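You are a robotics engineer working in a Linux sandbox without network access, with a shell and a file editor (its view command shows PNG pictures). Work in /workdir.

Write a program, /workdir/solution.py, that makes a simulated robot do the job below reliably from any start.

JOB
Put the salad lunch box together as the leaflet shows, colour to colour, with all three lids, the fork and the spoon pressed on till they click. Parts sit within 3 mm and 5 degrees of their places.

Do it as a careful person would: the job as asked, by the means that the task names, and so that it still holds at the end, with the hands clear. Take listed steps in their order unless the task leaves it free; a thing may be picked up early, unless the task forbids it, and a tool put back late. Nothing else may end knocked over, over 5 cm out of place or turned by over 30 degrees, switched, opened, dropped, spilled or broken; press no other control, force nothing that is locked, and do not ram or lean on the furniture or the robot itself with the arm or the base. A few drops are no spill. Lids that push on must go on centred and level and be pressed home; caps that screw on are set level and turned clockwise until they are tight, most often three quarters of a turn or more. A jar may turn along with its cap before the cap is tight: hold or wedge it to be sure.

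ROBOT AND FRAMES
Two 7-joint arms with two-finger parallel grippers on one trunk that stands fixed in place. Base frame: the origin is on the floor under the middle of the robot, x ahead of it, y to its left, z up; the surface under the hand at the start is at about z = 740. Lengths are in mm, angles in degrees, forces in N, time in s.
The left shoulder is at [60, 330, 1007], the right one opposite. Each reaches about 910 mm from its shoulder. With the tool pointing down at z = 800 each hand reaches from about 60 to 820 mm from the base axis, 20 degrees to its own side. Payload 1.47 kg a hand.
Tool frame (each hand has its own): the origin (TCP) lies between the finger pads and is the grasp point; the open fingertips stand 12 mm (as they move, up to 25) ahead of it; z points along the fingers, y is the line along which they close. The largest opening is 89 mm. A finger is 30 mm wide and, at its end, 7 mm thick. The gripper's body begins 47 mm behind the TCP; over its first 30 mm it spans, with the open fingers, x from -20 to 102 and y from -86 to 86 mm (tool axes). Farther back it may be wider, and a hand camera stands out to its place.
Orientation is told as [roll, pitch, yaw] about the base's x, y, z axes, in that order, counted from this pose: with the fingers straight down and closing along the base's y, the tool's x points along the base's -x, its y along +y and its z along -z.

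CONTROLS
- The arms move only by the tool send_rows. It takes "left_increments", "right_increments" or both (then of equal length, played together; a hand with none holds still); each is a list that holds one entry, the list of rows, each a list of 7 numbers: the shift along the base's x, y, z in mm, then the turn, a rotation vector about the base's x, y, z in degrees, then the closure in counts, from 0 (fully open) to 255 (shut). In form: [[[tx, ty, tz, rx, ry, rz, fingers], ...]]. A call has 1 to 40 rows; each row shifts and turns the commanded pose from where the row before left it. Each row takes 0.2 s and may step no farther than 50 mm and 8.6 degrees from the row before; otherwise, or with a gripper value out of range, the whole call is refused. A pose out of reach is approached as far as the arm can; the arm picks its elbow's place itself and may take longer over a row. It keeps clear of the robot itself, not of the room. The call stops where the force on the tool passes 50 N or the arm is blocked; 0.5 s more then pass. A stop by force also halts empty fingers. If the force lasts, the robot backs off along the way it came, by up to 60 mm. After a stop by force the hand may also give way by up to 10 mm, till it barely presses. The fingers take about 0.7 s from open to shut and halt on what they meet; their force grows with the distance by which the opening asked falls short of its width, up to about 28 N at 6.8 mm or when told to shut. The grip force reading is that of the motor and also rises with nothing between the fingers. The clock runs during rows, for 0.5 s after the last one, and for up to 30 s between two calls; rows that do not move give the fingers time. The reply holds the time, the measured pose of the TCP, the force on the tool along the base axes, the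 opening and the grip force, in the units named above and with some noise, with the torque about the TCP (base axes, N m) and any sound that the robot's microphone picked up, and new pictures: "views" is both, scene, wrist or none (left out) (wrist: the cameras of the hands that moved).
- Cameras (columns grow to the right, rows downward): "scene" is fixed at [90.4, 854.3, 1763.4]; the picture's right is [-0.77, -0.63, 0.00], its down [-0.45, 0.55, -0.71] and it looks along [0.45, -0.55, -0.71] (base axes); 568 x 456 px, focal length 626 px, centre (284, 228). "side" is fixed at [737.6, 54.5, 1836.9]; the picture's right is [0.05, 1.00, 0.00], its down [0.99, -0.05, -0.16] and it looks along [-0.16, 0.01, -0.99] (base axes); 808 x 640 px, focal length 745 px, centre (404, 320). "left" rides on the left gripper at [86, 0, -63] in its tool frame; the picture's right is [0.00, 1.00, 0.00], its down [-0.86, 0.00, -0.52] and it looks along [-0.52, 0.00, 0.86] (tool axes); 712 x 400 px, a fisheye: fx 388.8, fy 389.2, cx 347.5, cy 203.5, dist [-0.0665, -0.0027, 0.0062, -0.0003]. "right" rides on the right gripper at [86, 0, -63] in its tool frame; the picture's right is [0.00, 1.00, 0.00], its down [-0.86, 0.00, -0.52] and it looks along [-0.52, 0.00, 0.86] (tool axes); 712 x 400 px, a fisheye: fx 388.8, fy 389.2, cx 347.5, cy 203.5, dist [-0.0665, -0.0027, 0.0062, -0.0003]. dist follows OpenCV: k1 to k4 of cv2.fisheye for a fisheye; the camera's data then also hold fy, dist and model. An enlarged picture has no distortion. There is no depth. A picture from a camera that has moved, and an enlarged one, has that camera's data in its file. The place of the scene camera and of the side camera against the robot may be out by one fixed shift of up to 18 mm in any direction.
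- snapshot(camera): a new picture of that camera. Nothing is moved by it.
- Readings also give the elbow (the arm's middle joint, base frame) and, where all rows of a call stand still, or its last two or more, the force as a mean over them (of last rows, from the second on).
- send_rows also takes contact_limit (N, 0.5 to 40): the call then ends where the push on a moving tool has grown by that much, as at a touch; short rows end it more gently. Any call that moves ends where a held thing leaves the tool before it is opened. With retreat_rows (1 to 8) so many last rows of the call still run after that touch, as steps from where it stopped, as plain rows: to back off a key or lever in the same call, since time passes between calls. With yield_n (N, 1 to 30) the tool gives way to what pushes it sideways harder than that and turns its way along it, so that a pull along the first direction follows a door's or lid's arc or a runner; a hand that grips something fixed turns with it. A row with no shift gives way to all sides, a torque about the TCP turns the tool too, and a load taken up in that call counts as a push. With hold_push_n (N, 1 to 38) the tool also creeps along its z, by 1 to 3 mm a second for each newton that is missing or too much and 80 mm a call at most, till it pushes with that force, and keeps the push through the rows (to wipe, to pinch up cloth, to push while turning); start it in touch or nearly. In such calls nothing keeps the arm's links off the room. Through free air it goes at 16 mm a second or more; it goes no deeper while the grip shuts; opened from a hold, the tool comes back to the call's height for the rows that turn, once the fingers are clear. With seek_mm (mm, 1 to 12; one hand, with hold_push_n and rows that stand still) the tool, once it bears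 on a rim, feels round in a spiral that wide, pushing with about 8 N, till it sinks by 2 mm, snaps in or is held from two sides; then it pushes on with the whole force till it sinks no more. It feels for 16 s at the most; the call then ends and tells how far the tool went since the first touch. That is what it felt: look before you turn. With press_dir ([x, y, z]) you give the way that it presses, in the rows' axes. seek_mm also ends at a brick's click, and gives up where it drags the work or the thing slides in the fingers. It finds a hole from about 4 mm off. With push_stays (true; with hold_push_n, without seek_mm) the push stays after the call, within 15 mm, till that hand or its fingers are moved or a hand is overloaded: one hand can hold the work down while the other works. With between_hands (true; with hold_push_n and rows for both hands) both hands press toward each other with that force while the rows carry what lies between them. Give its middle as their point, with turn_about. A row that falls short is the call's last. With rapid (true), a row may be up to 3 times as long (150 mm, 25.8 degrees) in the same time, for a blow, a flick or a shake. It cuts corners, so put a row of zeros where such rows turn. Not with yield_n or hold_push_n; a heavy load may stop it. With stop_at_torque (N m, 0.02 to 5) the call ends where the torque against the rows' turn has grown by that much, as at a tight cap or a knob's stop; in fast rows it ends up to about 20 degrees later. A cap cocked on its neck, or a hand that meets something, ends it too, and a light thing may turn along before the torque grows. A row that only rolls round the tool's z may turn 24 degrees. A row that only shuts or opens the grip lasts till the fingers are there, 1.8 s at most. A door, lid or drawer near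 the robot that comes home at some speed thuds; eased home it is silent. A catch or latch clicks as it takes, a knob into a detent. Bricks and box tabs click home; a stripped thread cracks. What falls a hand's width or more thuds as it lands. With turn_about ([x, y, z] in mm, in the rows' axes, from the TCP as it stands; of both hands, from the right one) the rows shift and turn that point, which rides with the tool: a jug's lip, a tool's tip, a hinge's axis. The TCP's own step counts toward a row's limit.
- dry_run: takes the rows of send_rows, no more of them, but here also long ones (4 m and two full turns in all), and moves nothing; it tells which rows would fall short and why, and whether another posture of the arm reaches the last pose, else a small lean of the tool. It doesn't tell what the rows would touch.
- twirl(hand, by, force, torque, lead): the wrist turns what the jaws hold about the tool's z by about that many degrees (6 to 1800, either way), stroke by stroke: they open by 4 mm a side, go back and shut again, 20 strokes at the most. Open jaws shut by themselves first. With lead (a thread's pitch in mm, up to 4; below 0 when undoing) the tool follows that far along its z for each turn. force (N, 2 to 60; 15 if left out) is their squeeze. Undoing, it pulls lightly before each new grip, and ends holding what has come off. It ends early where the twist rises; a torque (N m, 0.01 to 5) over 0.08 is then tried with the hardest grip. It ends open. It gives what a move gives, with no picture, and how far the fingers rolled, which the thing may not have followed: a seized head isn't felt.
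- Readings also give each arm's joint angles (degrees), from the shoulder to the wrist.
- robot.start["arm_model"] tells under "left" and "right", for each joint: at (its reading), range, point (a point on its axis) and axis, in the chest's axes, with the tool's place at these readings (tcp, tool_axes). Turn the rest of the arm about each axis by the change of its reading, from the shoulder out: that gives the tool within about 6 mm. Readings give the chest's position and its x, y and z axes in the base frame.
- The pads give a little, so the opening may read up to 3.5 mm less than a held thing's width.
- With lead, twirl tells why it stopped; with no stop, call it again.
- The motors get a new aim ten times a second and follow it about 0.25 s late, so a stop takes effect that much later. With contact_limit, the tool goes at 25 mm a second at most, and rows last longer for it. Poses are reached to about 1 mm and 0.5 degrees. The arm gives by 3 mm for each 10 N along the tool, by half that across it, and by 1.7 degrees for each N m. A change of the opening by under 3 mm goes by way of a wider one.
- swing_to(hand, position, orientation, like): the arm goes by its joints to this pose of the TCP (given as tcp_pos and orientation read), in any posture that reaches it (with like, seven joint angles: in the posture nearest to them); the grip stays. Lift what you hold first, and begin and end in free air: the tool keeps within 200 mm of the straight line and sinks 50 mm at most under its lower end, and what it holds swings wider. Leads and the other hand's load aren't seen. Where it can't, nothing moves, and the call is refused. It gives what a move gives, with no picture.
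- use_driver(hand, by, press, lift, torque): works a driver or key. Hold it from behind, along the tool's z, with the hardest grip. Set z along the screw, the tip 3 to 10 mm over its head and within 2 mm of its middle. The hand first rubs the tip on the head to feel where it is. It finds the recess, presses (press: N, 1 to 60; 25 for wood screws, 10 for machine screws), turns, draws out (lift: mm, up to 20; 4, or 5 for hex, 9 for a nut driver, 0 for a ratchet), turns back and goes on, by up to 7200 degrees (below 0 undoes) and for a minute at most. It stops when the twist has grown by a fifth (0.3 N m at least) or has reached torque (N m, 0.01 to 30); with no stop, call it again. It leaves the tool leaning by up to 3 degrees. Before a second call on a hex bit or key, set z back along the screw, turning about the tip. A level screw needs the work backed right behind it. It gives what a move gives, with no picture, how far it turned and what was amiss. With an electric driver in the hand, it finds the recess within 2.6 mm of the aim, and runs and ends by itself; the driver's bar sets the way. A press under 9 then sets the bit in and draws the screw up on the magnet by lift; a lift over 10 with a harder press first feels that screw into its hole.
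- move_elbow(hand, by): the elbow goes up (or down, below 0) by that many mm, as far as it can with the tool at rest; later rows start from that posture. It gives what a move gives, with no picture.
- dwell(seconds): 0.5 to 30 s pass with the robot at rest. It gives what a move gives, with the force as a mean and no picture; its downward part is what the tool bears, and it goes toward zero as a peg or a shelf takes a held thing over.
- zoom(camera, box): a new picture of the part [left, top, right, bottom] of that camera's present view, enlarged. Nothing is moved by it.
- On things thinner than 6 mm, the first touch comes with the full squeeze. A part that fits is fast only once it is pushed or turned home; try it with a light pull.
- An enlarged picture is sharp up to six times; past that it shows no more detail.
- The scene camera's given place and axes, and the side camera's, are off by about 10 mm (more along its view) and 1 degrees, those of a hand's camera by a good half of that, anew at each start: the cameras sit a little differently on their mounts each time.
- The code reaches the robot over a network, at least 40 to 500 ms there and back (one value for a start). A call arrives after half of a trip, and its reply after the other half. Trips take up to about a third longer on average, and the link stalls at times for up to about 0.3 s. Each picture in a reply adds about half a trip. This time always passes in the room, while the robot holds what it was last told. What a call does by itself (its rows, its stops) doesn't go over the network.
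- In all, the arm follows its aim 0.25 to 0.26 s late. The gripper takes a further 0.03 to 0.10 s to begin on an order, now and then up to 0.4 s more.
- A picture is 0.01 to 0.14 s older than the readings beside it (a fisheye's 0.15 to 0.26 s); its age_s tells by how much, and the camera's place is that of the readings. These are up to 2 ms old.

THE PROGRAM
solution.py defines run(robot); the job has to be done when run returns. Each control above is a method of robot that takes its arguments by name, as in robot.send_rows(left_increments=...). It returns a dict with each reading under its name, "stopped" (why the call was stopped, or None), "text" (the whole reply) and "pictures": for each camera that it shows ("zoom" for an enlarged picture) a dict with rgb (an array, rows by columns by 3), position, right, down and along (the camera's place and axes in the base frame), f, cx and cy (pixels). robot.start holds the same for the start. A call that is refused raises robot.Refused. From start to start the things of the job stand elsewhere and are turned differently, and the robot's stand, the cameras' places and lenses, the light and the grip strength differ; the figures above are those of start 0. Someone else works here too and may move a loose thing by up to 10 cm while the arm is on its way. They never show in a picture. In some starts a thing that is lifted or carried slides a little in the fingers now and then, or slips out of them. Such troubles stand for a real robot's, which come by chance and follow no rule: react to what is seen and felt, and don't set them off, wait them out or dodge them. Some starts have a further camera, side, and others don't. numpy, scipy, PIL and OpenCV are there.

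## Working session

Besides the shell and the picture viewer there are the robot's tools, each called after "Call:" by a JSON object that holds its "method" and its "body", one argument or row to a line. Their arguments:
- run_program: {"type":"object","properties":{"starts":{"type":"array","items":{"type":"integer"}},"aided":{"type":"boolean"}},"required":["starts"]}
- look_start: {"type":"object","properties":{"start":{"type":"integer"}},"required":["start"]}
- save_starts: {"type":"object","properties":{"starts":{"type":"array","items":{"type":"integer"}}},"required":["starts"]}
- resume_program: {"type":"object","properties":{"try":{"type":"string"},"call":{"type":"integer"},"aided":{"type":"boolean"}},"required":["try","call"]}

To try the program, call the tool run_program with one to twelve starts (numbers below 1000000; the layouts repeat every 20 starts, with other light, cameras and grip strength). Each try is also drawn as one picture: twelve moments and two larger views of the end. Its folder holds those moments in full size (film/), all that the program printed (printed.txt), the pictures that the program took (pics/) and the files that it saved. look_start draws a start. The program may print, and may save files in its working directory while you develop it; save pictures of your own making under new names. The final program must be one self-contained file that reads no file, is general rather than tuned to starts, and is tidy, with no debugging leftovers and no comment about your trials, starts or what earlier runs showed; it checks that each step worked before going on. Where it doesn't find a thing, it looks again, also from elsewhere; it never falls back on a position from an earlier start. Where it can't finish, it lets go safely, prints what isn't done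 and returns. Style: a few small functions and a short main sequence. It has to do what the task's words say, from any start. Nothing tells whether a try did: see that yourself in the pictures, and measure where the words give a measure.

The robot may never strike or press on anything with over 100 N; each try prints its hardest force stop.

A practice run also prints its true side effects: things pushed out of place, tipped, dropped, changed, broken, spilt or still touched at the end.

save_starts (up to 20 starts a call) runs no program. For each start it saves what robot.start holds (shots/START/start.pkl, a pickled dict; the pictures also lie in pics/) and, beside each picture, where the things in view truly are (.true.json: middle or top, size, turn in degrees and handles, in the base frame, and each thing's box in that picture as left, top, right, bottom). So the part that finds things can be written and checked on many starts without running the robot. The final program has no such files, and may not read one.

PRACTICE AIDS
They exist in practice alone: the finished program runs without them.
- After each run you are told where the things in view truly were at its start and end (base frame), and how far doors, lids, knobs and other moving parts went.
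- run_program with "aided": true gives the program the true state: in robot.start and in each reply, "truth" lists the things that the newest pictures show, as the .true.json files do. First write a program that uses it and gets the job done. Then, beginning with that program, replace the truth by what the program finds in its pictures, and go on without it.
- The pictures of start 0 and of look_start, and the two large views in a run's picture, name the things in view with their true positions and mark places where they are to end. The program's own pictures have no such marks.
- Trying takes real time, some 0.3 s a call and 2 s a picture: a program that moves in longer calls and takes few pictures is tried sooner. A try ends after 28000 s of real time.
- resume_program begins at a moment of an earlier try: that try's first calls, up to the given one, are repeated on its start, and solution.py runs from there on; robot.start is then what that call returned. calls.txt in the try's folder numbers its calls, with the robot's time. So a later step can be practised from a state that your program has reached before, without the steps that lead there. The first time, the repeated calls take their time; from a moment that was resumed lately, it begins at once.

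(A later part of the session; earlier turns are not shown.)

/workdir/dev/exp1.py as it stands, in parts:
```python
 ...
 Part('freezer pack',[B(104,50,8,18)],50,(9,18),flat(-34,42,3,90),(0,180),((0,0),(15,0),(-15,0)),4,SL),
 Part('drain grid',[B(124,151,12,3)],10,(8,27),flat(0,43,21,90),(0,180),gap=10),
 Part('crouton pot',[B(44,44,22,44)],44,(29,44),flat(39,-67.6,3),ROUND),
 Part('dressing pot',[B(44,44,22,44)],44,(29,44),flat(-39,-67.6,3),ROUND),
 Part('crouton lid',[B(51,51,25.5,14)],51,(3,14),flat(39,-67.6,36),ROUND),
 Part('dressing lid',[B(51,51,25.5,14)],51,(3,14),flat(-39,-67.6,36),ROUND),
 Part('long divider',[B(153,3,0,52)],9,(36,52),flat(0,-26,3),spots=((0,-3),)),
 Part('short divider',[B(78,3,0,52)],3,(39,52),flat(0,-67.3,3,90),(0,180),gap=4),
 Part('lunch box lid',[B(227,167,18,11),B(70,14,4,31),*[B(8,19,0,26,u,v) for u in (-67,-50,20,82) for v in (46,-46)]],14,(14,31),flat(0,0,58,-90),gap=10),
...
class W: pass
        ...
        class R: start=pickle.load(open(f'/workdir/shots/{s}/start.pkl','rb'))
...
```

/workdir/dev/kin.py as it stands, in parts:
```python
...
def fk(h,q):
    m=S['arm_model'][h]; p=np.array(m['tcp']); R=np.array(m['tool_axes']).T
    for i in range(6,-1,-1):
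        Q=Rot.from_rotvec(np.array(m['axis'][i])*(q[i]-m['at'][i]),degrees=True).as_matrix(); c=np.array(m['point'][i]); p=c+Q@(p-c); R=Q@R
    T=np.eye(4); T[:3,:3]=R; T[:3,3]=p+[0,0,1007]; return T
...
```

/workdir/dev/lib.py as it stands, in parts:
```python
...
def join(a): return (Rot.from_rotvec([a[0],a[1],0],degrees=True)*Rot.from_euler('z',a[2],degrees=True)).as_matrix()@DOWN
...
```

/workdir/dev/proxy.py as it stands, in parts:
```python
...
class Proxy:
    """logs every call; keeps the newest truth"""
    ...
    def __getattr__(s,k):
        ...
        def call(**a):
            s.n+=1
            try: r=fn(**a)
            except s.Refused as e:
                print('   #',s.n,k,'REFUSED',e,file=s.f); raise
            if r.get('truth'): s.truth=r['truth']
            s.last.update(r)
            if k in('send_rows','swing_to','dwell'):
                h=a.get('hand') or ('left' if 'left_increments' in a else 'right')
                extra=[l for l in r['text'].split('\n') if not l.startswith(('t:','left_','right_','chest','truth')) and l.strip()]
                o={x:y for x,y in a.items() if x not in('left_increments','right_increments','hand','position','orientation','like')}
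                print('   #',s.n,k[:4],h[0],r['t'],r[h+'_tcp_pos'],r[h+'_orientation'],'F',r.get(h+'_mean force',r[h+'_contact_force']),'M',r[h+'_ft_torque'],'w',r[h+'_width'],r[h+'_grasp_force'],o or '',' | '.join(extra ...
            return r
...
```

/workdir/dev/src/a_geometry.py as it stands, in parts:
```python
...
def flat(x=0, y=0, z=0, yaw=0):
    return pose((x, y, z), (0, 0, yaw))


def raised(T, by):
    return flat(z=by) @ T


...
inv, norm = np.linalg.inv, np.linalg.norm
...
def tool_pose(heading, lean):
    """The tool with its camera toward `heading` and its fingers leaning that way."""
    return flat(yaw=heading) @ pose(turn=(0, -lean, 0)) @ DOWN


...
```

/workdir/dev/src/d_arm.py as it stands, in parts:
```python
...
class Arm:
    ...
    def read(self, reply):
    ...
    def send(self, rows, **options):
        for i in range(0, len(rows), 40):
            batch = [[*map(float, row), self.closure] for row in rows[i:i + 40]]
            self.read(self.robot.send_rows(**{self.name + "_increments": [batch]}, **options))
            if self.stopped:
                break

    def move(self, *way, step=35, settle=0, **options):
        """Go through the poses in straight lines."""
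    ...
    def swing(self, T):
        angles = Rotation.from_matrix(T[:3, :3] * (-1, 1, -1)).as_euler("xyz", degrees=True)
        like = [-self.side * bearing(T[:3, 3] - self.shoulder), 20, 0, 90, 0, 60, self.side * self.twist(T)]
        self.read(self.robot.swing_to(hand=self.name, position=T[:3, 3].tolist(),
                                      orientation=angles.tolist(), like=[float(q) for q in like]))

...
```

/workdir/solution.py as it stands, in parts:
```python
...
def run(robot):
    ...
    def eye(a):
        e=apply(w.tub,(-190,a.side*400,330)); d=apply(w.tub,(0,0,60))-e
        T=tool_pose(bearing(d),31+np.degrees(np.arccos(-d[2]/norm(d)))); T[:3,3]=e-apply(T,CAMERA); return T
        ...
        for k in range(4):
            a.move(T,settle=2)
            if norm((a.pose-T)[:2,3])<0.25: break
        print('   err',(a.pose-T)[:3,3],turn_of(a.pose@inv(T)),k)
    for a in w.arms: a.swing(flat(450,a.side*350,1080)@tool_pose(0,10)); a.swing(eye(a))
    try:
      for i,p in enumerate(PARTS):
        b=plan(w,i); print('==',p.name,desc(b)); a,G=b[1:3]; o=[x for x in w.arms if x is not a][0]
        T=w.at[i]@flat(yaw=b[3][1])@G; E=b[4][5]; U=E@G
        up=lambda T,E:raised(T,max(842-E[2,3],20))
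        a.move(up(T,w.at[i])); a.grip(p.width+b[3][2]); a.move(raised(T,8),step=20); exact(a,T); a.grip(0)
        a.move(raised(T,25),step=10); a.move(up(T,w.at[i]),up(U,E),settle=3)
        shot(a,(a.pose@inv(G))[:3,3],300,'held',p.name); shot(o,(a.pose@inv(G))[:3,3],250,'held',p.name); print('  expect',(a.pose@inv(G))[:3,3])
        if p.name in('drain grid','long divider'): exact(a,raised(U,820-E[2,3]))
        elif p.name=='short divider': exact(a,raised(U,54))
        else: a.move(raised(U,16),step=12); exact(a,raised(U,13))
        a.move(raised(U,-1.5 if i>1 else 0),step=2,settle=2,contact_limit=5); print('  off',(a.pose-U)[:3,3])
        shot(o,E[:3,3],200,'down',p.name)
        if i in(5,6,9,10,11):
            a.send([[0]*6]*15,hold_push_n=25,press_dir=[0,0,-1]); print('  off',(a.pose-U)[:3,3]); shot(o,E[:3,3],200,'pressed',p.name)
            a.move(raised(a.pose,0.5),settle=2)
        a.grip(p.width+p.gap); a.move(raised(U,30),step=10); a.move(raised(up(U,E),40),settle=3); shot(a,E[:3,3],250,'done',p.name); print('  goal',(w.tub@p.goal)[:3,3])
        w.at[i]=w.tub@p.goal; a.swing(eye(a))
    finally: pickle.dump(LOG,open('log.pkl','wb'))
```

View /tmp/m.png

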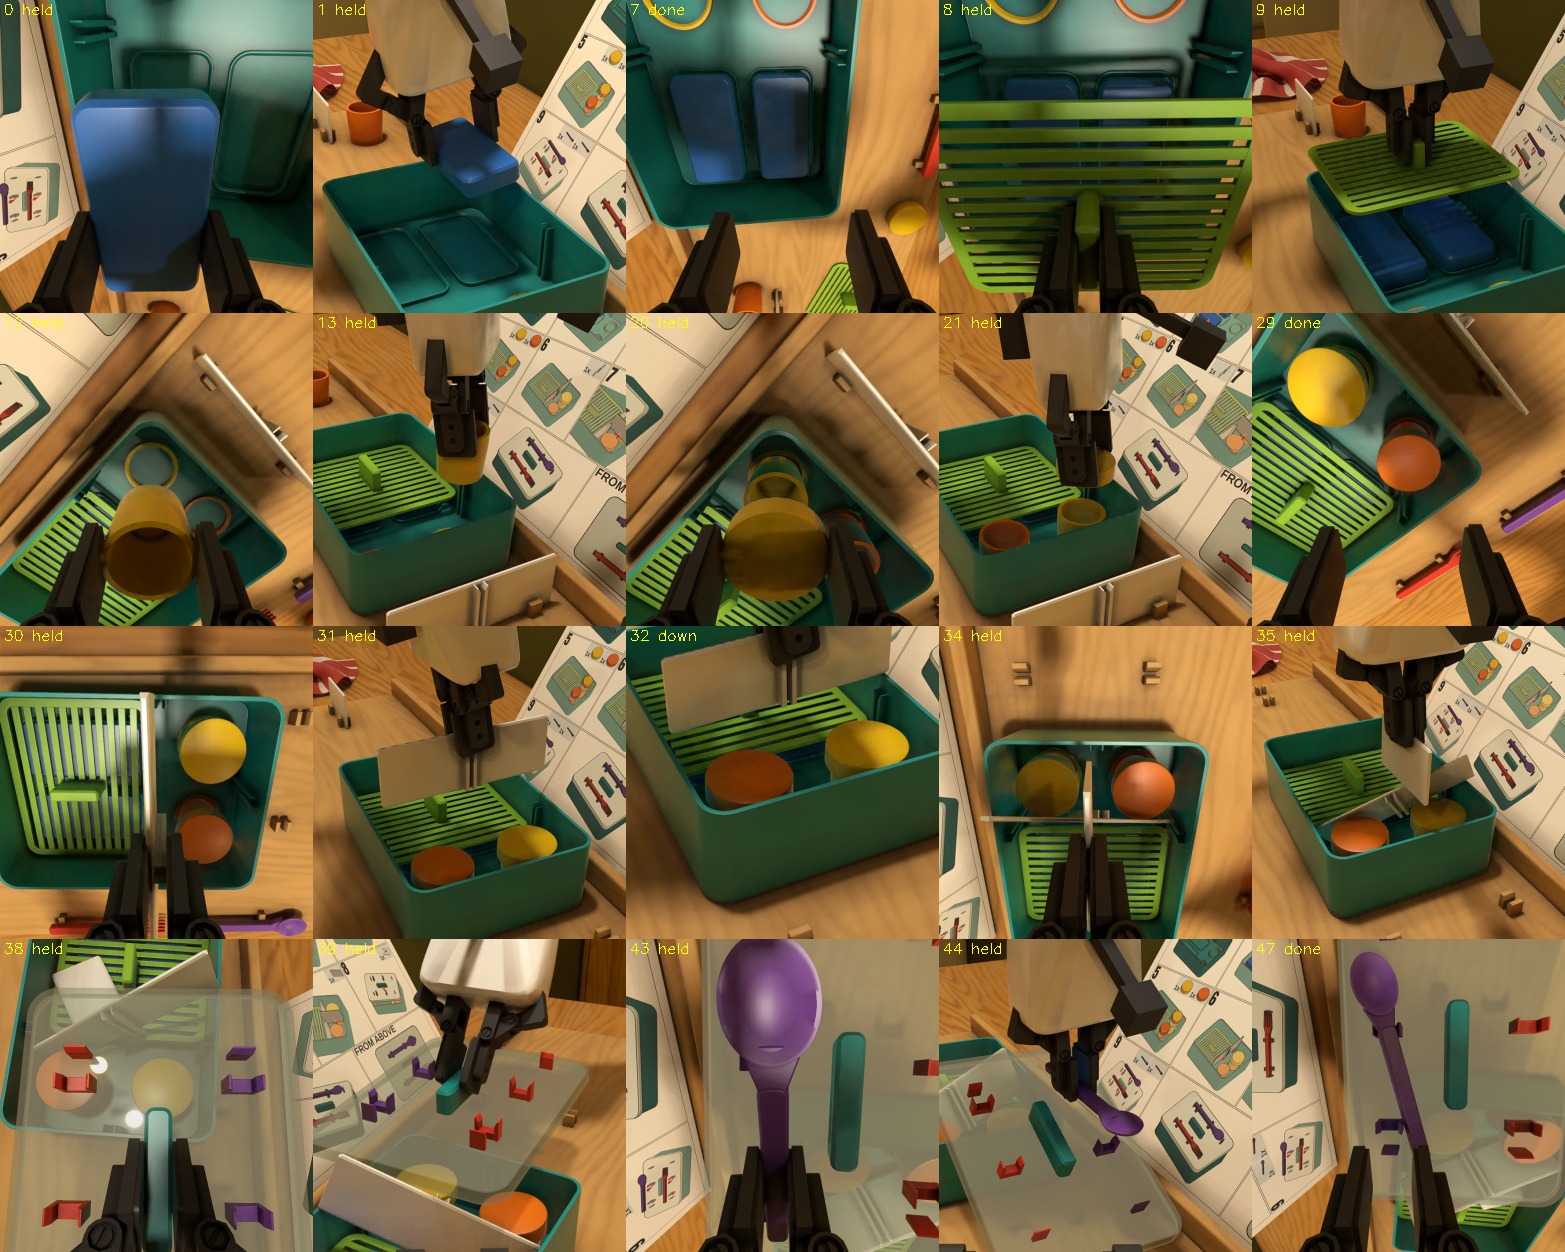

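```bash
cd /workdir; ls -l --time-style=full-iso runs/008_start2/ | cut -c30-; ls -l --time-style=full-iso runs/008_start2/pics | sed -n '2p;12p;$p' | cut -c30-; grep -n -B1 -A1 'down 22' runs/008_start2/out.txt | cut -c1-100; sed -n '130,134p' runs/008_start2/calls.txt | cut -c1-200; df -h /workdir | tail -1; du -sh runs
python3 - <<'E'
s=open('/workdir/dev/proxy.py').read()
s=s.replace("('t:','left_','right_','chest','truth')","('t:','left_','right_','chest','truth','left joints','right joints')").replace("' | '.join(extra)[:300]","' | '.join(extra).replace('the force on the tool changed by as much as was asked; the commanded pose now lies on the row\\'s line, as far along as the tool got','LIMIT')[:300]")
open('/workdir/dev/proxy.py','w').write(s)
s=open('/workdir/dev/exp1.py').read()
s=s.replace("42,3,90","42,4,90").replace("43,21,90","43,22,90").replace("-67.6,3)","-67.6,4)").replace("-67.6,36)","-67.6,38)").replace("-26,3)","-26,4)").replace("-67.3,3,","-67.3,4,")
open('/workdir/dev/exp1.py','w').write(s)
s=open('/workdir/solution.py').read()
s=s.replace("""        if p.name in('drain""","""        t=[t for t in robot.truth if t['name']=='lunch tub'][0]; N=flat(*t['centre'][:2],752,t['yaw']+90); D=N@inv(w.tub); w.tub=N; E=D@E; U=D@U; print('  tub',t['centre'],t['yaw'])
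        if i>9:
            t=[t for t in robot.truth if t['name']=='lunch box lid'][0]; U=raised(U,t['foot_top_z'][0]-810)
        if p.name in('drain""")
s=s.replace("a.move(raised(U,-1.5 if i>1 else 0),step=2,settle=2,contact_limit=5)","a.move(raised(U,-3 if i in (5,6) else -1.5 if i>1 else 0),step=2,settle=2,contact_limit=12 if i in (5,6) else 5)")
s=s.replace("""        if i in(5,6,9,10,11):
            a.send([[0]*6]*15,hold_push_n=25,press_dir=[0,0,-1]);""","""        if i in(9,10,11):
            for k in range(12):
                a.send([[0,0,-1,0,0,0]]+[[0]*6]*3)
                if 'heard' in robot.last['text'] or a.force[2]>30: break
            pass;""")
s=s.replace("w.at[i]=w.tub@p.goal; a.swing(eye(a))","w.at[i]=w.tub@p.goal; last=a").replace("        T=w.at[i]@flat(yaw=b[3]","        if i and last is not a: last.swing(eye(last))\n        T=w.at[i]@flat(yaw=b[3]")
open('/workdir/solution.py','w').write(s)
E
```

```text
5889 1970-01-01 00:00:00.000000000 +0000 calls.txt
4096 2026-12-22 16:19:13.528379030 +0000 film
1284 1970-01-01 00:00:00.000000000 +0000 film.png
8775 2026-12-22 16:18:55.436379843 +0000 log.pkl
0419 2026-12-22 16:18:55.345455769 +0000 out.txt
4096 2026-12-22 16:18:53.435065257 +0000 pics
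   0 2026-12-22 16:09:25.368879148 +0000 printed.txt
2688 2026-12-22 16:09:25.039743171 +0000 solution.py
71 1970-01-01 00:00:00.000000000 +0000 000_left.json
00 1970-01-01 00:00:00.000000000 +0000 021_zoom.json
33 1970-01-01 00:00:00.000000000 +0000 329_zoom.png
165-  off [-0.17 -0.33  1.64]
166:down 22 [([716.0, 44.0, 797.0], 121.0, 0, [790.0, 804.0])]
167-   # 132 send l 221.6 [718.3, 43.2, 806.3] [-0.3, 11.3, 135.0] F [-6.03, 1.56, 18.99] M [-0.03, 
130 217.9 s send_rows
131 218.0 s zoom
132 221.6 s send_rows
133 221.7 s zoom
134 223.0 s send_rows
/dev/vda        252G  2.0G   80G   3% /
507M	runs
```

Call:
{"method": "run_program", "body": {
  "starts": [0,3,4,15],
  "aided": true
}}

```text
start 0: the program crashed; ended at 261 s after 157 calls; force stops 0; side effects: none; picture: runs/009_start0/film.png
truly, at the start (base frame, mm): freezer pack middle [752.0, 282.0, 761.0], turned 0.0 degrees; freezer pack middle [735.0, 384.0, 761.0], turned -160.0 degrees; drain grid middle [557.0, 412.0, 765.0], turned 34.0 degrees; long divider middle [729.0, -50.0, 778.0], turned -90.0 degrees; short divider middle [717.0, 477.0, 778.0], turned 0.0 degrees; dressing pot middle [447.0, 238.0, 762.0], turned -23.0 degrees; crouton pot middle [602.0, 228.0, 774.0], turned 104.0 degrees; dressing lid middle [429.0, 72.0, 747.0], turned 62.0 degrees; crouton lid middle [461.0, -18.0, 747.0], turned 59.0 degrees; lunch box lid middle [667.0, -286.0, 767.0], turned 152.0 degrees; lunch fork middle [529.0, 149.0, 764.0], turned -90.0 degrees; lunch spoon middle [529.0, -31.0, 764.0], turned -90.0 degrees
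truly, at the end (base frame, mm): freezer pack middle [694.0, 153.0, 765.0], turned -91.0 degrees; freezer pack middle [760.0, 153.0, 765.0], turned 90.0 degrees; drain grid middle [728.0, 155.0, 787.0], turned -90.0 degrees; long divider middle [729.0, -50.0, 778.0], turned -90.0 degrees; short divider middle [717.0, 477.0, 778.0], turned 0.0 degrees; dressing pot middle [688.0, 44.0, 778.0], turned -60.0 degrees; crouton pot middle [766.0, 45.0, 778.0], turned 90.0 degrees; dressing lid middle [568.0, 59.0, 759.0], turned 53.0 degrees; crouton lid middle [766.0, 45.0, 797.0], turned 45.0 degrees; lunch box lid middle [667.0, -286.0, 767.0], turned 152.0 degrees; lunch fork middle [529.0, 149.0, 764.0], turned -90.0 degrees; lunch spoon middle [529.0, -31.0, 764.0], turned -90.0 degrees; lunch board middle [667.0, 112.0, 759.0], turned -90.0 degrees; lunch tub middle [727.0, 112.0, 785.0], turned -90.0 degrees; lunch leaflet middle [952.0, 118.0, 873.0], turned -89.0 degrees
Traceback (most recent call last):
  File "solution.py", line 42, in run
    a.grip(p.width+p.gap); a.move(raised(U,30),step=10); a.move(raised(up(U,E),40),settle=3); shot(a,E[:3,3],250,'done',p.name); print('  goal',(w.tub@p.goal)[:3,3])
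                                                                                              ~~~~^^^^^^^^^^^^^^^^^^^^^^^^^^^^^
  File "solution.py", line 11, in shot
    r=robot.zoom(camera=a.name,box=[float(x) for x in (*(u-h),*(u+h))]); LOG.append(dict(tag=tag,cam=a.name,pic=r['pictures']['zoom'],truth=r.get('truth'),tool={b.name:b.pose for b in w.arms}))
  File "/workdir/dev/proxy.py", line 13, in call
    try: r=fn(**a)
           ~~^^^^^
Refused: -15.181594221767995 is not a number from 0 to 712

start 3: the program crashed; ended at 298 s after 157 calls; force stops 0; side effects: none; picture: runs/009_start3/film.png
truly, at the start (base frame, mm): freezer pack middle [702.0, 182.0, 761.0], turned 0.0 degrees; freezer pack middle [702.0, 264.0, 761.0], turned 0.0 degrees; drain grid middle [506.0, 327.0, 765.0], turned -175.0 degrees; long divider middle [679.0, -150.0, 778.0], turned -90.0 degrees; short divider middle [667.0, 377.0, 778.0], turned 0.0 degrees; dressing pot middle [409.0, -89.0, 762.0], turned 54.0 degrees; crouton pot middle [412.0, 109.0, 762.0], turned 28.0 degrees; dressing lid middle [549.0, 157.0, 759.0], turned -4.0 degrees; crouton lid middle [542.0, -88.0, 759.0], turned -90.0 degrees; lunch box lid middle [632.0, -347.0, 767.0], turned -32.0 degrees; lunch fork middle [479.0, 49.0, 764.0], turned -90.0 degrees; lunch spoon middle [479.0, -131.0, 764.0], turned -90.0 degrees; lunch board middle [617.0, 12.0, 759.0], turned -90.0 degrees; lunch tub middle [677.0, 12.0, 785.0], turned -90.0 degrees
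truly, at the end (base frame, mm): freezer pack middle [696.0, 158.0, 761.0], turned -6.0 degrees; freezer pack middle [706.0, 208.0, 761.0], turned -6.0 degrees; drain grid middle [511.0, 287.0, 765.0], turned -175.0 degrees; long divider middle [677.0, -197.0, 777.0], turned -91.0 degrees; short divider middle [672.0, 334.0, 778.0], turned -1.0 degrees; dressing pot middle [627.0, -140.0, 778.0], turned 42.0 degrees; crouton pot middle [705.0, -141.0, 778.0], turned 14.0 degrees; dressing lid middle [542.0, 126.0, 759.0], turned -1.0 degrees; crouton lid middle [544.0, -107.0, 759.0], turned -89.0 degrees; lunch box lid middle [627.0, -389.0, 767.0], turned -33.0 degrees; lunch fork middle [481.0, 10.0, 764.0], turned -91.0 degrees; lunch spoon middle [477.0, -170.0, 764.0], turned -91.0 degrees; lunch tub middle [667.0, -73.0, 785.0], turned -91.0 degrees; lunch board middle [617.0, -30.0, 759.0], turned -91.0 degrees; lunch leaflet middle [900.0, 111.0, 873.0], turned -90.0 degrees; red striped towel middle [605.0, 632.0, 759.0], its own corners [[580.0, 719.0, 753.0], [514.0, 599.0, 741.0], [592.0, 523.0, 742.0], [778.0, 671.0, 742.0]], 31% lying open
Traceback (most recent call last):
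  File "solution.py", line 21, in run
    b=plan(w,i); print('==',p.name,desc(b)); a,G=b[1:3]; o=[x for x in w.arms if x is not a][0]
                                                 ~^^^^^
TypeError: 'NoneType' object is not subscriptable

start 4: the program crashed; ended at 372 s after 242 calls; force stops 0; side effects: none; picture: runs/009_start4/film.png
truly, at the start (base frame, mm): freezer pack middle [727.0, 291.0, 761.0], turned 6.0 degrees; freezer pack middle [752.0, 364.0, 761.0], turned 0.0 degrees; drain grid middle [565.0, 406.0, 765.0], turned 141.0 degrees; long divider middle [729.0, -50.0, 778.0], turned -90.0 degrees; short divider middle [717.0, 477.0, 778.0], turned 0.0 degrees; dressing pot middle [583.0, 189.0, 774.0], turned 111.0 degrees; crouton pot middle [468.0, 248.0, 762.0], turned -61.0 degrees; dressing lid middle [445.0, 19.0, 747.0], turned -128.0 degrees; crouton lid middle [457.0, -66.0, 747.0], turned -85.0 degrees; lunch box lid middle [639.0, -282.0, 767.0], turned 160.0 degrees; lunch fork middle [529.0, 149.0, 764.0], turned -90.0 degrees; lunch spoon middle [529.0, -31.0, 764.0], turned -90.0 degrees; lunch board middle [667.0, 112.0, 759.0], turned -90.0 degrees; lunch tub middle [727.0, 112.0, 785.0], turned -90.0 degrees
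truly, at the end (base frame, mm): freezer pack middle [692.0, 222.0, 765.0], turned -96.0 degrees; freezer pack middle [761.0, 215.0, 765.0], turned -96.0 degrees; drain grid middle [726.0, 219.0, 787.0], turned 84.0 degrees; long divider middle [720.0, 147.0, 782.0], turned -96.0 degrees; short divider middle [715.0, 109.0, 782.0], turned 174.0 degrees; dressing pot middle [676.0, 113.0, 778.0], turned 71.0 degrees; crouton pot middle [755.0, 104.0, 778.0], turned -81.0 degrees; dressing lid middle [676.0, 112.0, 798.0], turned -141.0 degrees; crouton lid middle [755.0, 104.0, 797.0], turned -81.0 degrees; lunch box lid middle [679.0, -65.0, 773.0], turned -134.0 degrees; lunch fork middle [529.0, 149.0, 764.0], turned -90.0 degrees; lunch spoon middle [529.0, -31.0, 764.0], turned -90.0 degrees; lunch board middle [667.0, 112.0, 759.0], turned -90.0 degrees; lunch tub middle [722.0, 176.0, 785.0], turned -96.0 degrees; lunch leaflet middle [958.0, 96.0, 873.0], turned -88.0 degrees; red striped towel middle [655.0, 731.0, 759.0], its own corners [[630.0, 819.0, 753.0], [564.0, 699.0, 741.0], [642.0, 623.0, 742.0], [829.0, 771.0, 742.0]], 31% lying open
Traceback (most recent call last):
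  File "solution.py", line 42, in run
    a.grip(p.width+p.gap); a.move(raised(U,30),step=10); a.move(raised(up(U,E),40),settle=3); shot(a,E[:3,3],250,'done',p.name); print('  goal',(w.tub@p.goal)[:3,3])
                                                                                              ~~~~^^^^^^^^^^^^^^^^^^^^^^^^^^^^^
  File "solution.py", line 11, in shot
    r=robot.zoom(camera=a.name,box=[float(x) for x in (*(u-h),*(u+h))]); LOG.append(dict(tag=tag,cam=a.name,pic=r['pictures']['zoom'],truth=r.get('truth'),tool={b.name:b.pose for b in w.arms}))
  File "/workdir/dev/proxy.py", line 13, in call
    try: r=fn(**a)
           ~~^^^^^
Refused: -65.0257373864851 is not a number from 0 to 712

start 15: the program ran to its end; ended at 467 s after 306 calls; force stops 0; side effects: none; picture: runs/009_start15/film.png
truly, at the start (base frame, mm): freezer pack middle [702.0, 132.0, 761.0], turned 0.0 degrees; freezer pack middle [702.0, 214.0, 761.0], turned 0.0 degrees; drain grid middle [455.0, 269.0, 765.0], turned -151.0 degrees; long divider middle [679.0, -200.0, 778.0], turned -90.0 degrees; short divider middle [667.0, 327.0, 778.0], turned 0.0 degrees; dressing pot middle [516.0, 123.0, 774.0], turned 93.0 degrees; crouton pot middle [544.0, 50.0, 774.0], turned -82.0 degrees; dressing lid middle [398.0, -135.0, 747.0], turned -46.0 degrees; crouton lid middle [395.0, 53.0, 747.0], turned -40.0 degrees; lunch box lid middle [645.0, -436.0, 767.0], turned -54.0 degrees; lunch fork middle [479.0, -1.0, 764.0], turned -90.0 degrees; lunch spoon middle [479.0, -181.0, 764.0], turned -90.0 degrees; lunch board middle [617.0, -38.0, 759.0], turned -90.0 degrees; lunch tub middle [677.0, -38.0, 785.0], turned -90.0 degrees
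truly, at the end (base frame, mm): freezer pack middle [615.0, 175.0, 761.0], turned 5.0 degrees; freezer pack middle [713.0, 6.0, 765.0], turned -91.0 degrees; drain grid middle [677.0, 7.0, 785.0], turned 89.0 degrees; long divider middle [679.0, -65.0, 782.0], turned -90.0 degrees; short divider middle [679.0, -103.0, 782.0], turned 0.0 degrees; dressing pot middle [639.0, -104.0, 778.0], turned 89.0 degrees; crouton pot middle [719.0, -105.0, 778.0], turned -75.0 degrees; dressing lid middle [639.0, -104.0, 797.0], turned -31.0 degrees; crouton lid middle [719.0, -105.0, 797.0], turned -44.0 degrees; lunch box lid middle [679.0, -37.0, 827.0], turned -90.0 degrees; lunch fork middle [633.0, -44.0, 833.0], turned -90.0 degrees; lunch spoon middle [725.0, -44.0, 833.0], turned -90.0 degrees; lunch tub middle [679.0, -37.0, 785.0], turned -90.0 degrees; lunch board middle [617.0, -38.0, 759.0], turned -90.0 degrees; lunch leaflet middle [905.0, -30.0, 873.0], turned -87.0 degrees; red striped towel middle [605.0, 582.0, 759.0], its own corners [[580.0, 669.0, 753.0], [514.0, 549.0, 741.0], [592.0, 473.0, 742.0], [778.0, 621.0, 742.0]], 31% lying open
```

```bash
cd /workdir; for d in runs/009*; do echo $d; grep -E '^==|heard|left the|  off|slid' $d/out.txt | sed -E 's/cost.*lean/lean/; s/pick.*put/put/; s/^   # ([0-9]+) .*(heard[^|]*).*/#\1 \2/' | tr '\n' ' ' | sed 's/==/\n/g; s/  */ /g'; echo; done
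```

```text
runs/009_start0

 freezer pack l lean 0 spot 0 put(yaw 180 lift 0 roll 10 c 5.9 str 601) off [-0.31 -0.8 0.12] 
 freezer pack l lean 10 spot 0 put(yaw 180 lift 3 roll -5 c 2.1 str 595) off [ 0.26 -1.24 1.34] 
 drain grid l lean 0 spot 0 put(yaw 180 lift 0 roll 0 c 8.9 str 615) off [ 0.5 -0.9 -0.05] 
 crouton pot l lean 20 spot 0 put(yaw 330 lift 0 roll 0 c 2.0 str 603) off [ 0.31 -0.32 -0.12] 
 dressing pot l lean 0 spot 0 put(yaw 315 lift 0 roll 0 c 5.1 str 616) off [-0.3 -0.2 0.46] 
 crouton lid l lean 60 spot 0 put(yaw 315 lift 0 roll 0 c 1.2 str 525) #128 heard: snap off [-0.37 -0.13 -0.36] 
 dressing lid l lean 0 spot 0 put(yaw 315 lift 0 roll 0 c 2.6 str 616) off [-122.2 15.1 51.53] 
runs/009_start15

 freezer pack l lean 0 spot 0 put(yaw 180 lift 0 roll 10 c 5.9 str 610) off [0.59 0.4 1.12] 
 freezer pack l lean 10 spot 0 put(yaw 180 lift 3 roll -5 c 2.1 str 594) off [ 0.36 -1.34 0.04] 
 drain grid l lean 10 spot 0 put(yaw 180 lift 0 roll 0 c 8.7 str 603) off [ 0.5 -0.14 0.49] 
 crouton pot r lean 10 spot 0 put(yaw 45 lift 0 roll 0 c 3.7 str 579) off [ 0.91 -0.49 0.78] 
 dressing pot r lean 0 spot 0 put(yaw 45 lift 0 roll 0 c 5.1 str 546) off [-1.1 0.1 0.06] 
 crouton lid r lean 0 spot 0 put(yaw 45 lift 0 roll 0 c 2.6 str 620) #129 heard: snap off [ 0.1 -0.1 -0.37] 
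 dressing lid r lean 0 spot 0 put(yaw 45 lift 0 roll 0 c 2.6 str 547) #151 heard: snap off [-0.5 0.1 -0.67] 
 long divider r lean 0 spot 0 put(yaw 0 lift 0 roll 0 c 8.9 str 597) off [-1. -0.3 -0.82] 
 short divider l lean 40 spot 0 put(yaw 180 lift 0 roll 0 c 1.6 str 600) off [ 0.6 1.04 -0.26] 
 lunch box lid r lean 0 spot 0 put(yaw 0 lift 0 roll 0 c 17.0 str 612) off [ 0.4 -0.2 2.94] off [1.4 0.4 2.34] #232 heard: snap 
 lunch spoon r lean 20 spot -22 put(yaw 0 lift 0 roll 0 c 5.0 str 626) #253 heard: snap off [ 0.5 -0.66 0.3 ] off [ 0.9 -0.36 0.2 ] 
 lunch fork r lean 0 spot -22 put(yaw 0 lift 0 roll 0 c 5.4 str 580) #287 heard: snap off [0.1 0. 1.68] off [0.9 0.6 1.78] 
runs/009_start3

 freezer pack l lean 0 spot 0 put(yaw 180 lift 0 roll 10 c 5.9 str 588) # 14 send l 35.3 [706.1, 265.2, 829.9] [0.0, 1.0, -179.7] F [1.7, -0.7, 3.8] M [-0.04, 0.06, 0.01] w 0.3 15.8 stopped in row 2 (left hand): the held thing left the tool; the commanded pose is now the measured one off [0.19 0.8 0.82] 
 freezer pack l lean 0 spot 0 put(yaw 180 lift 6 roll -5 c 3.4 str 593) off [-0.39 -0.24 -0.18] 
 drain grid l lean 10 spot 0 put(yaw 180 lift 0 roll 0 c 8.7 str 611) off [-0.09 -0.53 0.09] 
 crouton pot r lean 0 spot 0 put(yaw 30 lift 0 roll 0 c 2.1 str 598) off [-0.51 0.37 -0.64] 
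 dressing pot r lean 0 spot 0 put(yaw 30 lift 0 roll 0 c 2.1 str 524) off [0.17 0.11 0.26] 
 crouton lid r lean 0 spot 0 put(yaw 45 lift 0 roll 0 c 2.5 str 599) off [-0.81 -0.13 -3.67] 
 dressing lid r lean 0 spot 0 put(yaw 315 lift 0 roll 0 c 2.6 str 525) off [-0.53 -0.79 -2.17] 
 long divider None 
runs/009_start4

 freezer pack l lean 0 spot -15 put(yaw 180 lift 0 roll 10 c 5.9 str 598) off [-0.01 0.6 0.52] 
 freezer pack l lean 0 spot 0 put(yaw 180 lift 6 roll -5 c 3.4 str 606) off [0.34 0.5 0.82] 
 drain grid l lean 0 spot 0 put(yaw 180 lift 0 roll 0 c 8.9 str 616) off [-1.4 0. -0.15] 
 crouton pot l lean 20 spot 0 put(yaw 330 lift 0 roll 0 c 2.0 str 603) off [ 1.41 -0.82 1.18] 
 dressing pot l lean 0 spot 0 put(yaw 315 lift 0 roll 0 c 5.1 str 616) off [-0.4 -0.8 -0.54] 
 crouton lid l lean 60 spot 0 put(yaw 315 lift 0 roll 0 c 1.2 str 525) #133 heard: snap off [ 0.33 -0.13 1.24] 
 dressing lid l lean 0 spot 0 put(yaw 315 lift 0 roll 0 c 2.6 str 617) off [ 1.2 -2.5 9.73] 
 long divider l lean 20 spot 0 put(yaw 0 lift 0 roll 0 c 7.0 str 557) off [-0.24 -0.3 -0.11] 
 short divider l lean 30 spot 0 put(yaw 180 lift 0 roll 0 c 1.6 str 610) off [ 0.2 -0.81 -0.71] 
 lunch box lid r lean 50 spot 0 put(yaw 0 lift 0 roll 0 c 21.4 str 638) off [ -39.14 -203.33 26.93] off [ -38.64 -204.93 15.83] 
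```

```bash
cd /workdir; c(){ sed -E 's/ M \[[^]]*\]//; s/^   //' | cut -c1-330; }; echo S3; grep -E '^   #' runs/009_start3/out.txt | sed -n '5,15p' | c; echo S0; grep -E 'stopped|short|block' runs/009_start0/out.txt | grep -v LIMIT| head -3 | c; echo S4;  grep -E 'stopped|short |block' runs/009_start4/out.txt | grep -v LIMIT | head -4| c; for s in 3 4 15 0; do grep '  tub' runs/009_start$s/out.txt | tr '\n' ' ' | sed 's/, 785.0//g;s/\.0//g;s/tub//g'; echo; done; echo S15; grep -E '^   #' runs/009_start15/out.txt | sed -n '5,12p' | c; grep held runs/009_start15/out.txt | head -1;  grep held runs/009_start3/out.txt | head -3
```

```text
S3
# 5 send l 21.7 [701.7, 262.7, 874.1] [-0.1, 0.1, 179.8] F [0.7, -0.4, -0.1] w 88.7 0.1  
# 6 send l 23.3 [701.6, 262.7, 873.8] [-0.1, 0.1, 179.8] F [-0.06, 0.2, -0.07] w 70.1 0.0  
# 7 send l 25.1 [702.8, 264.4, 791.8] [0.1, 0.0, -179.9] F [0.6, -0.2, 0.1] w 70.1 0.1  
# 8 send l 26.5 [701.5, 264.2, 783.2] [0.2, 0.0, -179.9] F [0.16, -0.04, -0.16] w 70.1 0.0  
# 9 send l 28.0 [702.8, 264.4, 784.2] [0.2, 0.0, -179.9] F [-0.3, -0.19, 0.01] w 70.1 0.1  
# 10 send l 29.4 [701.7, 264.1, 783.5] [-0.3, -0.1, -179.9] F [0.02, 0.04, 0.03] w 70.1 0.1  
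# 11 send l 30.8 [701.7, 263.1, 783.9] [0.0, -0.1, 179.7] F [0.31, 0.07, 0.16] w 70.1 0.1  
# 12 send l 32.7 [701.7, 263.1, 784.0] [-0.1, -0.1, 179.7] F [-0.24, -0.02, -0.1] w 49.8 22.3  
# 13 send l 34.1 [702.6, 265.9, 807.9] [0.0, -0.1, -179.7] F [0.4, 0.3, 0.1] w 49.8 0.0  
# 14 send l 35.3 [706.1, 265.2, 829.9] [0.0, 1.0, -179.7] F [1.7, -0.7, 3.8] w 0.3 15.8  stopped in row 2 (left hand): the held thing left the tool; the commanded pose is now the measured one
# 17 send l 40.6 [707.5, 64.3, 803.3] [-10.4, -1.0, 90.5] F [0.4, 12.5, 6.3] w 0.3 17.2  
S0
# 143 send l 248.6 [554.9, 57.2, 867.0] [-0.1, -0.1, 143.5] F [0.8, 0.9, -0.8] w 50.7 27.6  left hand out of reach, approached as far as the arm can: row 7 (row 7: the arm is stretched; short by 4.0 mm and 0.0 degrees)
# 146 send l 250.3 [556.3, 57.5, 867.2] [-0.2, 0.1, 143.6] F [0.1, 0.4, -0.5] w 50.7 27.5  left hand out of reach, approached as far as the arm can: row 1 (row 1: joint 6 at its end (1 is at the shoulder); short by 10.0 mm and 1.0 degrees)
# 147 send l 251.5 [557.8, 58.6, 867.0] [0.2, 0.3, 143.7] F [0.0, 0.8, 0.3] w 50.7 28.2  left hand out of reach, approached as far as the arm can: row 1 (row 1: joint 6 at its end (1 is at the shoulder); short by 31.0 mm and 2.0 degrees)
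S4
== short divider l cost 25 lean 30 spot 0 pick(yaw 0 gap 20 c 64) put(yaw 180 lift 0 roll 0 c 1.6 str 610)
# 213 send r 338.6 [679.2, -76.9, 883.3] [-0.3, 28.7, -142.0] F [-0.9, -2.5, -1.0] w 14.0 27.9  right hand out of reach, approached as far as the arm can: row 13 (row 13: joint 1 at its end (1 is at the shoulder); short by 9.0 mm and 3.0 degrees)
# 216 send r 339.9 [680.0, -77.2, 882.7] [-0.5, 29.0, -141.7] F [-0.8, -4.0, -0.4] w 14.0 28.1  right hand out of reach, approached as far as the arm can: row 1 (row 1: joint 1 at its end (1 is at the shoulder); short by 11.0 mm and 2.0 degrees)
# 217 send r 340.7 [680.2, -74.5, 882.3] [-0.7, 29.1, -141.5] F [0.1, -3.1, -2.1] w 14.0 28.2  right hand out of reach, approached as far as the arm can: row 1 (row 1: joint 1 at its end (1 is at the shoulder); short by 24.0 mm and 5.0 degrees)
   [677, 12] -90    [667, -73] -91    [667, -73] -91    [667, -73] -91    [667, -73] -91    [667, -73] -91    [667, -73] -91 
   [727, 112] -90    [727, 112] -90    [727, 112] -90    [727, 112] -90    [727, 112] -90    [727, 112] -90    [727, 112] -90    [727, 112] -90    [727, 112] -90    [722, 153] -94 
   [677, -38] -90    [677, -38] -90    [677, -38] -90    [677, -38] -90    [677, -38] -90    [677, -38] -90    [677, -38] -90    [677, -38] -90    [676, -38] -90    [676, -38] -90    [677, -37] -90    [678, -37] -90 
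   [727, 112] -90    [727, 112] -90    [727, 112] -90    [727, 112] -90    [727, 112] -90    [727, 112] -90    [727, 112] -90 
S15
# 5 send l 23.5 [702.9, 215.4, 873.4] [-0.1, -0.1, -180.0] F [0.1, -0.1, 0.1] w 88.9 0.0  
# 6 send l 24.9 [702.9, 215.2, 873.0] [-0.1, -0.1, -180.0] F [0.0, 0.17, -0.23] w 69.8 0.0  
# 7 send l 26.5 [702.8, 212.8, 791.4] [0.1, 0.2, 180.0] F [-0.8, -0.1, 0.8] w 69.8 0.0  
# 8 send l 27.7 [700.4, 214.1, 784.1] [0.1, 0.1, 180.0] F [0.17, 0.59, 0.12] w 69.8 0.0  
# 9 send l 28.9 [702.5, 213.6, 783.3] [-0.1, -0.3, 180.0] F [0.31, -0.05, 0.03] w 69.8 0.0  
# 10 send l 30.1 [702.4, 214.0, 783.8] [0.1, 0.1, 180.0] F [-0.36, 0.19, -0.08] w 69.8 0.0  
# 11 send l 31.3 [701.5, 214.6, 784.0] [0.1, 0.1, 180.0] F [0.2, -0.01, -0.23] w 69.8 0.1  
# 12 send l 32.9 [701.5, 214.5, 784.1] [0.1, 0.1, 180.0] F [-0.07, -0.23, -0.1] w 50.1 27.8  
held 0 [([702.0, 132.0, 761.0], 0.0, 0, [752.0, 770.0]), ([712.0, 4.0, 852.0], -90.0, 10, [838.0, 865.0])]
   # 14 send l 35.3 [706.1, 265.2, 829.9] [0.0, 1.0, -179.7] F [1.7, -0.7, 3.8] M [-0.04, 0.06, 0.01] w 0.3 15.8  stopped in row 2 (left hand): the held thing left the tool; the commanded pose is now the measured one
held 0 [([702.0, 182.0, 761.0], 0.0, 0, [752.0, 770.0]), ([702.0, 266.0, 761.0], -1.0, 0, [752.0, 770.0])]
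held 1 [([702.0, 182.0, 761.0], 0.0, 0, [752.0, 770.0]), ([702.0, 266.0, 761.0], -1.0, 0, [752.0, 770.0])]
```

```bash
cd /workdir; cp solution.py dev/exp1_run.py; python3 - <<'E'
s=open('/workdir/dev/proxy.py').read()
s=s.replace("o or '',' | '","'q',[round(q) for q in r[h+'_joint angles']],o or '',' | '")
open('/workdir/dev/proxy.py','w').write(s)
import pickle,numpy as np
S=pickle.load(open('shots/4/start.pkl','rb'))
for h in('left','right'):
    m=S['arm_model'][h]; print(m['range'])
E
cat > solution.py <<'E'
import sys; sys.path.insert(0,'/workdir/dev')
from exp1 import *
def run(robot):
    robot=Proxy(robot); w=W(); w.arms=L,R=[Arm(robot,'left'),Arm(robot,'right')]
    for a in w.arms: a.swing(flat(450,a.side*350,1080)@tool_pose(0,10))
    def path(a,p,q,h0,h1,lean,n=5):
        for k in range(1,n+1): a.move(flat(*(np.array(p)+(np.array(q)-p)*k/n))@tool_pose(h0+(h1-h0)*k/n,lean))
    print('A'); R.swing(flat(620,-280,890)@tool_pose(130,50)); path(R,(620,-280,890),(727,100,890),130,90,50)
    print('B'); R.swing(flat(620,-280,890)@tool_pose(-60,40)); path(R,(620,-280,890),(700,100,890),-60,90,40)
    R.swing(flat(450,-450,1080)@tool_pose(0,10))
    print('C'); L.swing(flat(430,70,890)@tool_pose(-40,0))
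    for k in range(3): path(L,(430,70,890),(690,45,890),-40,-45,0,1); path(L,(690,45,890),(450,400,890),-45,20,0,1); path(L,(450,400,890),(430,70,890),20,-40,0,1)
    print('D'); L.swing(flat(690,45,890)@tool_pose(-45,10))
    for k in range(8): L.send([[0.3,0,0,0,0,0]]+[[0]*6]*2)
    for k in range(6): L.send([[0,0,-2,0,0,0]]+[[0]*6]*2)
    for k in range(4): L.send([[0]*6]*2)
E
```

```text
[[-175.0, 175.0], [-116.0, 118.0], [-175.0, 175.0], [-3.0, 181.0], [-175.0, 175.0], [-95.0, 178.0], [-175.0, 175.0]]
[[-175.0, 175.0], [-116.0, 118.0], [-175.0, 175.0], [-3.0, 181.0], [-175.0, 175.0], [-95.0, 178.0], [-175.0, 175.0]]
```

Call:
{"method": "run_program", "body": {
  "starts": [4],
  "aided": true
}}

```text
start 4: the program ran to its end; ended at 87 s after 44 calls; force stops 0; side effects: none; picture: runs/010_start4/film.png
truly, at the start (base frame, mm): freezer pack middle [727.0, 291.0, 761.0], turned 6.0 degrees; freezer pack middle [752.0, 364.0, 761.0], turned 0.0 degrees; drain grid middle [565.0, 406.0, 765.0], turned 141.0 degrees; long divider middle [729.0, -50.0, 778.0], turned -90.0 degrees; short divider middle [717.0, 477.0, 778.0], turned 0.0 degrees; dressing pot middle [583.0, 189.0, 774.0], turned 111.0 degrees; crouton pot middle [468.0, 248.0, 762.0], turned -61.0 degrees; dressing lid middle [445.0, 19.0, 747.0], turned -128.0 degrees; crouton lid middle [457.0, -66.0, 747.0], turned -85.0 degrees; lunch box lid middle [639.0, -282.0, 767.0], turned 160.0 degrees; lunch fork middle [529.0, 149.0, 764.0], turned -90.0 degrees; lunch spoon middle [529.0, -31.0, 764.0], turned -90.0 degrees; lunch board middle [667.0, 112.0, 759.0], turned -90.0 degrees; lunch tub middle [727.0, 112.0, 785.0], turned -90.0 degrees
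truly, at the end (base frame, mm): freezer pack middle [727.0, 291.0, 761.0], turned 6.0 degrees; freezer pack middle [752.0, 364.0, 761.0], turned 0.0 degrees; drain grid middle [565.0, 406.0, 765.0], turned 141.0 degrees; long divider middle [729.0, -50.0, 778.0], turned -90.0 degrees; short divider middle [717.0, 477.0, 778.0], turned 0.0 degrees; dressing pot middle [583.0, 189.0, 774.0], turned 111.0 degrees; crouton pot middle [468.0, 248.0, 762.0], turned -61.0 degrees; dressing lid middle [445.0, 19.0, 747.0], turned -128.0 degrees; crouton lid middle [457.0, -66.0, 747.0], turned -85.0 degrees; lunch box lid middle [639.0, -282.0, 767.0], turned 160.0 degrees; lunch fork middle [529.0, 149.0, 764.0], turned -90.0 degrees; lunch spoon middle [529.0, -31.0, 764.0], turned -90.0 degrees; lunch tub middle [727.0, 112.0, 785.0], turned -90.0 degrees; lunch board middle [667.0, 112.0, 759.0], turned -90.0 degrees; lunch leaflet middle [958.0, 96.0, 873.0], turned -88.0 degrees
```

```bash
cd /workdir; sed -E 's/ F \[.*\] w [0-9. -]* q/ q/; s/^   # [0-9]+//' runs/010_start4/out.txt | cut -c1-200
```

```text
 swin l 3.4 [449.7, 350.0, 1080.3] [0.0, 9.8, -179.9] q [-3, -25, 0, 125, 0, 70, -3]  
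 swin r 7.1 [449.8, -350.2, 1080.1] [0.1, 9.9, 179.9] q [-3, -25, 0, 126, 0, 70, -3]  
A
 swin r 10.3 [620.2, -280.0, 890.3] [0.2, 50.1, -49.9] q [-27, 64, 41, 50, 4, 106, -124]  
 send r 11.5 [642.1, -202.2, 891.7] [-0.2, 49.8, -58.2] q [-24, 61, 42, 58, 8, 93, -115]  
 send r 12.9 [660.5, -127.4, 889.4] [0.0, 50.0, -66.0] q [-20, 59, 43, 64, 12, 80, -108]  
 send r 14.2 [684.8, -52.3, 889.4] [0.0, 50.2, -74.0] q [-13, 60, 43, 63, 15, 69, -99]  
 send r 15.5 [704.7, 22.2, 890.2] [0.0, 49.9, -81.7] q [-5, 63, 42, 58, 15, 60, -90]  
 send r 17.5 [729.7, 100.7, 889.2] [0.3, 50.1, -89.9] q [8, 70, 38, 43, 14, 54, -79]  
B
 swin r 22.7 [620.3, -279.9, 890.5] [0.1, 40.0, 120.1] q [44, 21, -30, 114, -42, 46, 106]  
 send r 24.5 [635.1, -202.8, 889.2] [-0.1, 39.9, 149.8] q [44, 18, -28, 120, -53, 26, 94]  
 send r 26.5 [652.3, -131.2, 888.9] [0.0, 40.1, -180.0] q [36, 21, -21, 119, -53, 6, 70]  
 send r 28.4 [667.8, -51.0, 891.7] [0.2, 40.0, -149.7] q [0, 29, 22, 112, -36, 2, 21]  
 send r 30.2 [684.9, 26.4, 890.5] [-0.1, 40.0, -120.2] q [-17, 52, 54, 94, -32, 20, -20]  
 send r 32.1 [699.8, 97.8, 888.9] [-0.4, 40.1, -90.2] q [-2, 73, 64, 54, -27, 55, -58]  
 swin r 34.9 [449.8, -450.3, 1079.8] [0.1, 10.0, 180.0] q [-20, -22, 1, 122, 4, 70, -20]  
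C
 swin l 37.2 [429.6, 70.0, 891.2] [0.1, 0.1, 139.9] q [29, 2, 6, 128, 0, 50, -5]  
 send l 39.6 [690.7, 45.1, 891.5] [0.1, -0.1, 135.3] q [25, 53, -1, 50, 1, 77, -21]  
 send l 42.8 [449.4, 400.5, 888.2] [0.1, 0.2, -160.4] q [9, -8, -20, 140, -4, 48, 12]  
 send l 46.2 [429.6, 69.9, 888.7] [-0.4, 0.1, 140.1] q [32, 2, 4, 128, -1, 50, -4]  
 send l 49.2 [690.0, 44.5, 890.3] [0.3, -0.2, 135.1] q [25, 53, -2, 50, 2, 77, -21]  
 send l 52.4 [448.2, 401.7, 892.7] [-0.2, 0.1, -160.0] q [10, -9, -20, 139, -4, 49, 13]  
 send l 55.9 [432.3, 70.3, 887.7] [0.0, -0.2, 140.0] q [32, 3, 2, 127, 0, 50, -5]  
 send l 58.1 [690.4, 43.2, 891.4] [0.0, 0.0, 135.0] q [26, 53, -2, 50, 2, 77, -21]  
 send l 61.3 [450.7, 400.0, 888.4] [0.1, 0.2, -159.9] q [11, -8, -21, 139, -4, 48, 13]  
 send l 64.0 [429.0, 70.7, 890.0] [-0.1, -0.1, 139.9] q [34, 2, 2, 128, 0, 50, -5]  
D
 swin l 65.9 [690.3, 45.3, 889.9] [0.1, 10.1, 134.7] q [22, 41, 2, 73, 4, 56, -24]  
 send l 67.1 [690.4, 46.0, 889.0] [0.0, 10.2, 134.8] q [22, 41, 1, 74, 4, 56, -24]  
 send l 68.3 [690.4, 46.0, 889.1] [0.0, 10.2, 134.8] q [22, 41, 1, 74, 4, 56, -24]  
 send l 69.5 [691.3, 46.2, 890.1] [0.0, 10.2, 134.8] q [22, 41, 1, 73, 4, 56, -24]  
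 send l 70.8 [691.3, 46.2, 890.2] [0.0, 10.2, 134.8] q [22, 41, 1, 73, 4, 56, -24]  
 send l 72.0 [692.5, 45.6, 889.3] [0.0, 10.2, 134.8] q [22, 42, 1, 73, 4, 56, -24]  
 send l 73.2 [691.5, 45.4, 890.0] [0.0, 10.2, 134.8] q [22, 42, 2, 73, 3, 56, -24]  
 send l 74.5 [691.6, 45.4, 890.0] [0.0, 10.2, 134.8] q [22, 42, 2, 73, 3, 56, -24]  
 send l 75.7 [692.4, 45.5, 890.1] [0.0, 10.2, 134.8] q [22, 42, 2, 73, 4, 56, -24]  
 send l 76.9 [692.7, 45.4, 886.9] [0.0, 10.2, 134.8] q [22, 42, 2, 73, 4, 56, -24]  
 send l 78.1 [692.4, 46.5, 884.9] [0.0, 10.2, 134.8] q [22, 42, 2, 73, 4, 56, -24]  
 send l 79.4 [692.4, 46.3, 882.9] [0.0, 10.2, 134.8] q [22, 42, 2, 73, 4, 55, -24]  
 send l 80.6 [691.8, 46.5, 881.1] [0.0, 10.2, 134.8] q [22, 42, 2, 74, 4, 55, -24]  
 send l 81.8 [692.0, 45.4, 879.6] [0.0, 10.2, 134.8] q [22, 42, 2, 74, 4, 55, -24]  
 send l 83.0 [692.0, 45.8, 877.2] [0.0, 10.2, 134.8] q [22, 42, 2, 74, 4, 54, -24]  
 send l 84.1 [692.0, 45.8, 877.2] [0.0, 10.2, 134.8] q [22, 42, 2, 74, 4, 54, -24]  
 send l 85.1 [692.0, 45.8, 877.2] [0.0, 10.2, 134.8] q [22, 42, 2, 74, 4, 54, -24]  
 send l 86.1 [692.0, 45.8, 877.2] [0.0, 10.2, 134.8] q [22, 42, 2, 74, 4, 54, -24]  
 send l 87.2 [692.0, 45.8, 877.2] [0.0, 10.2, 134.8] q [22, 42, 2, 74, 4, 54, -24]  
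```

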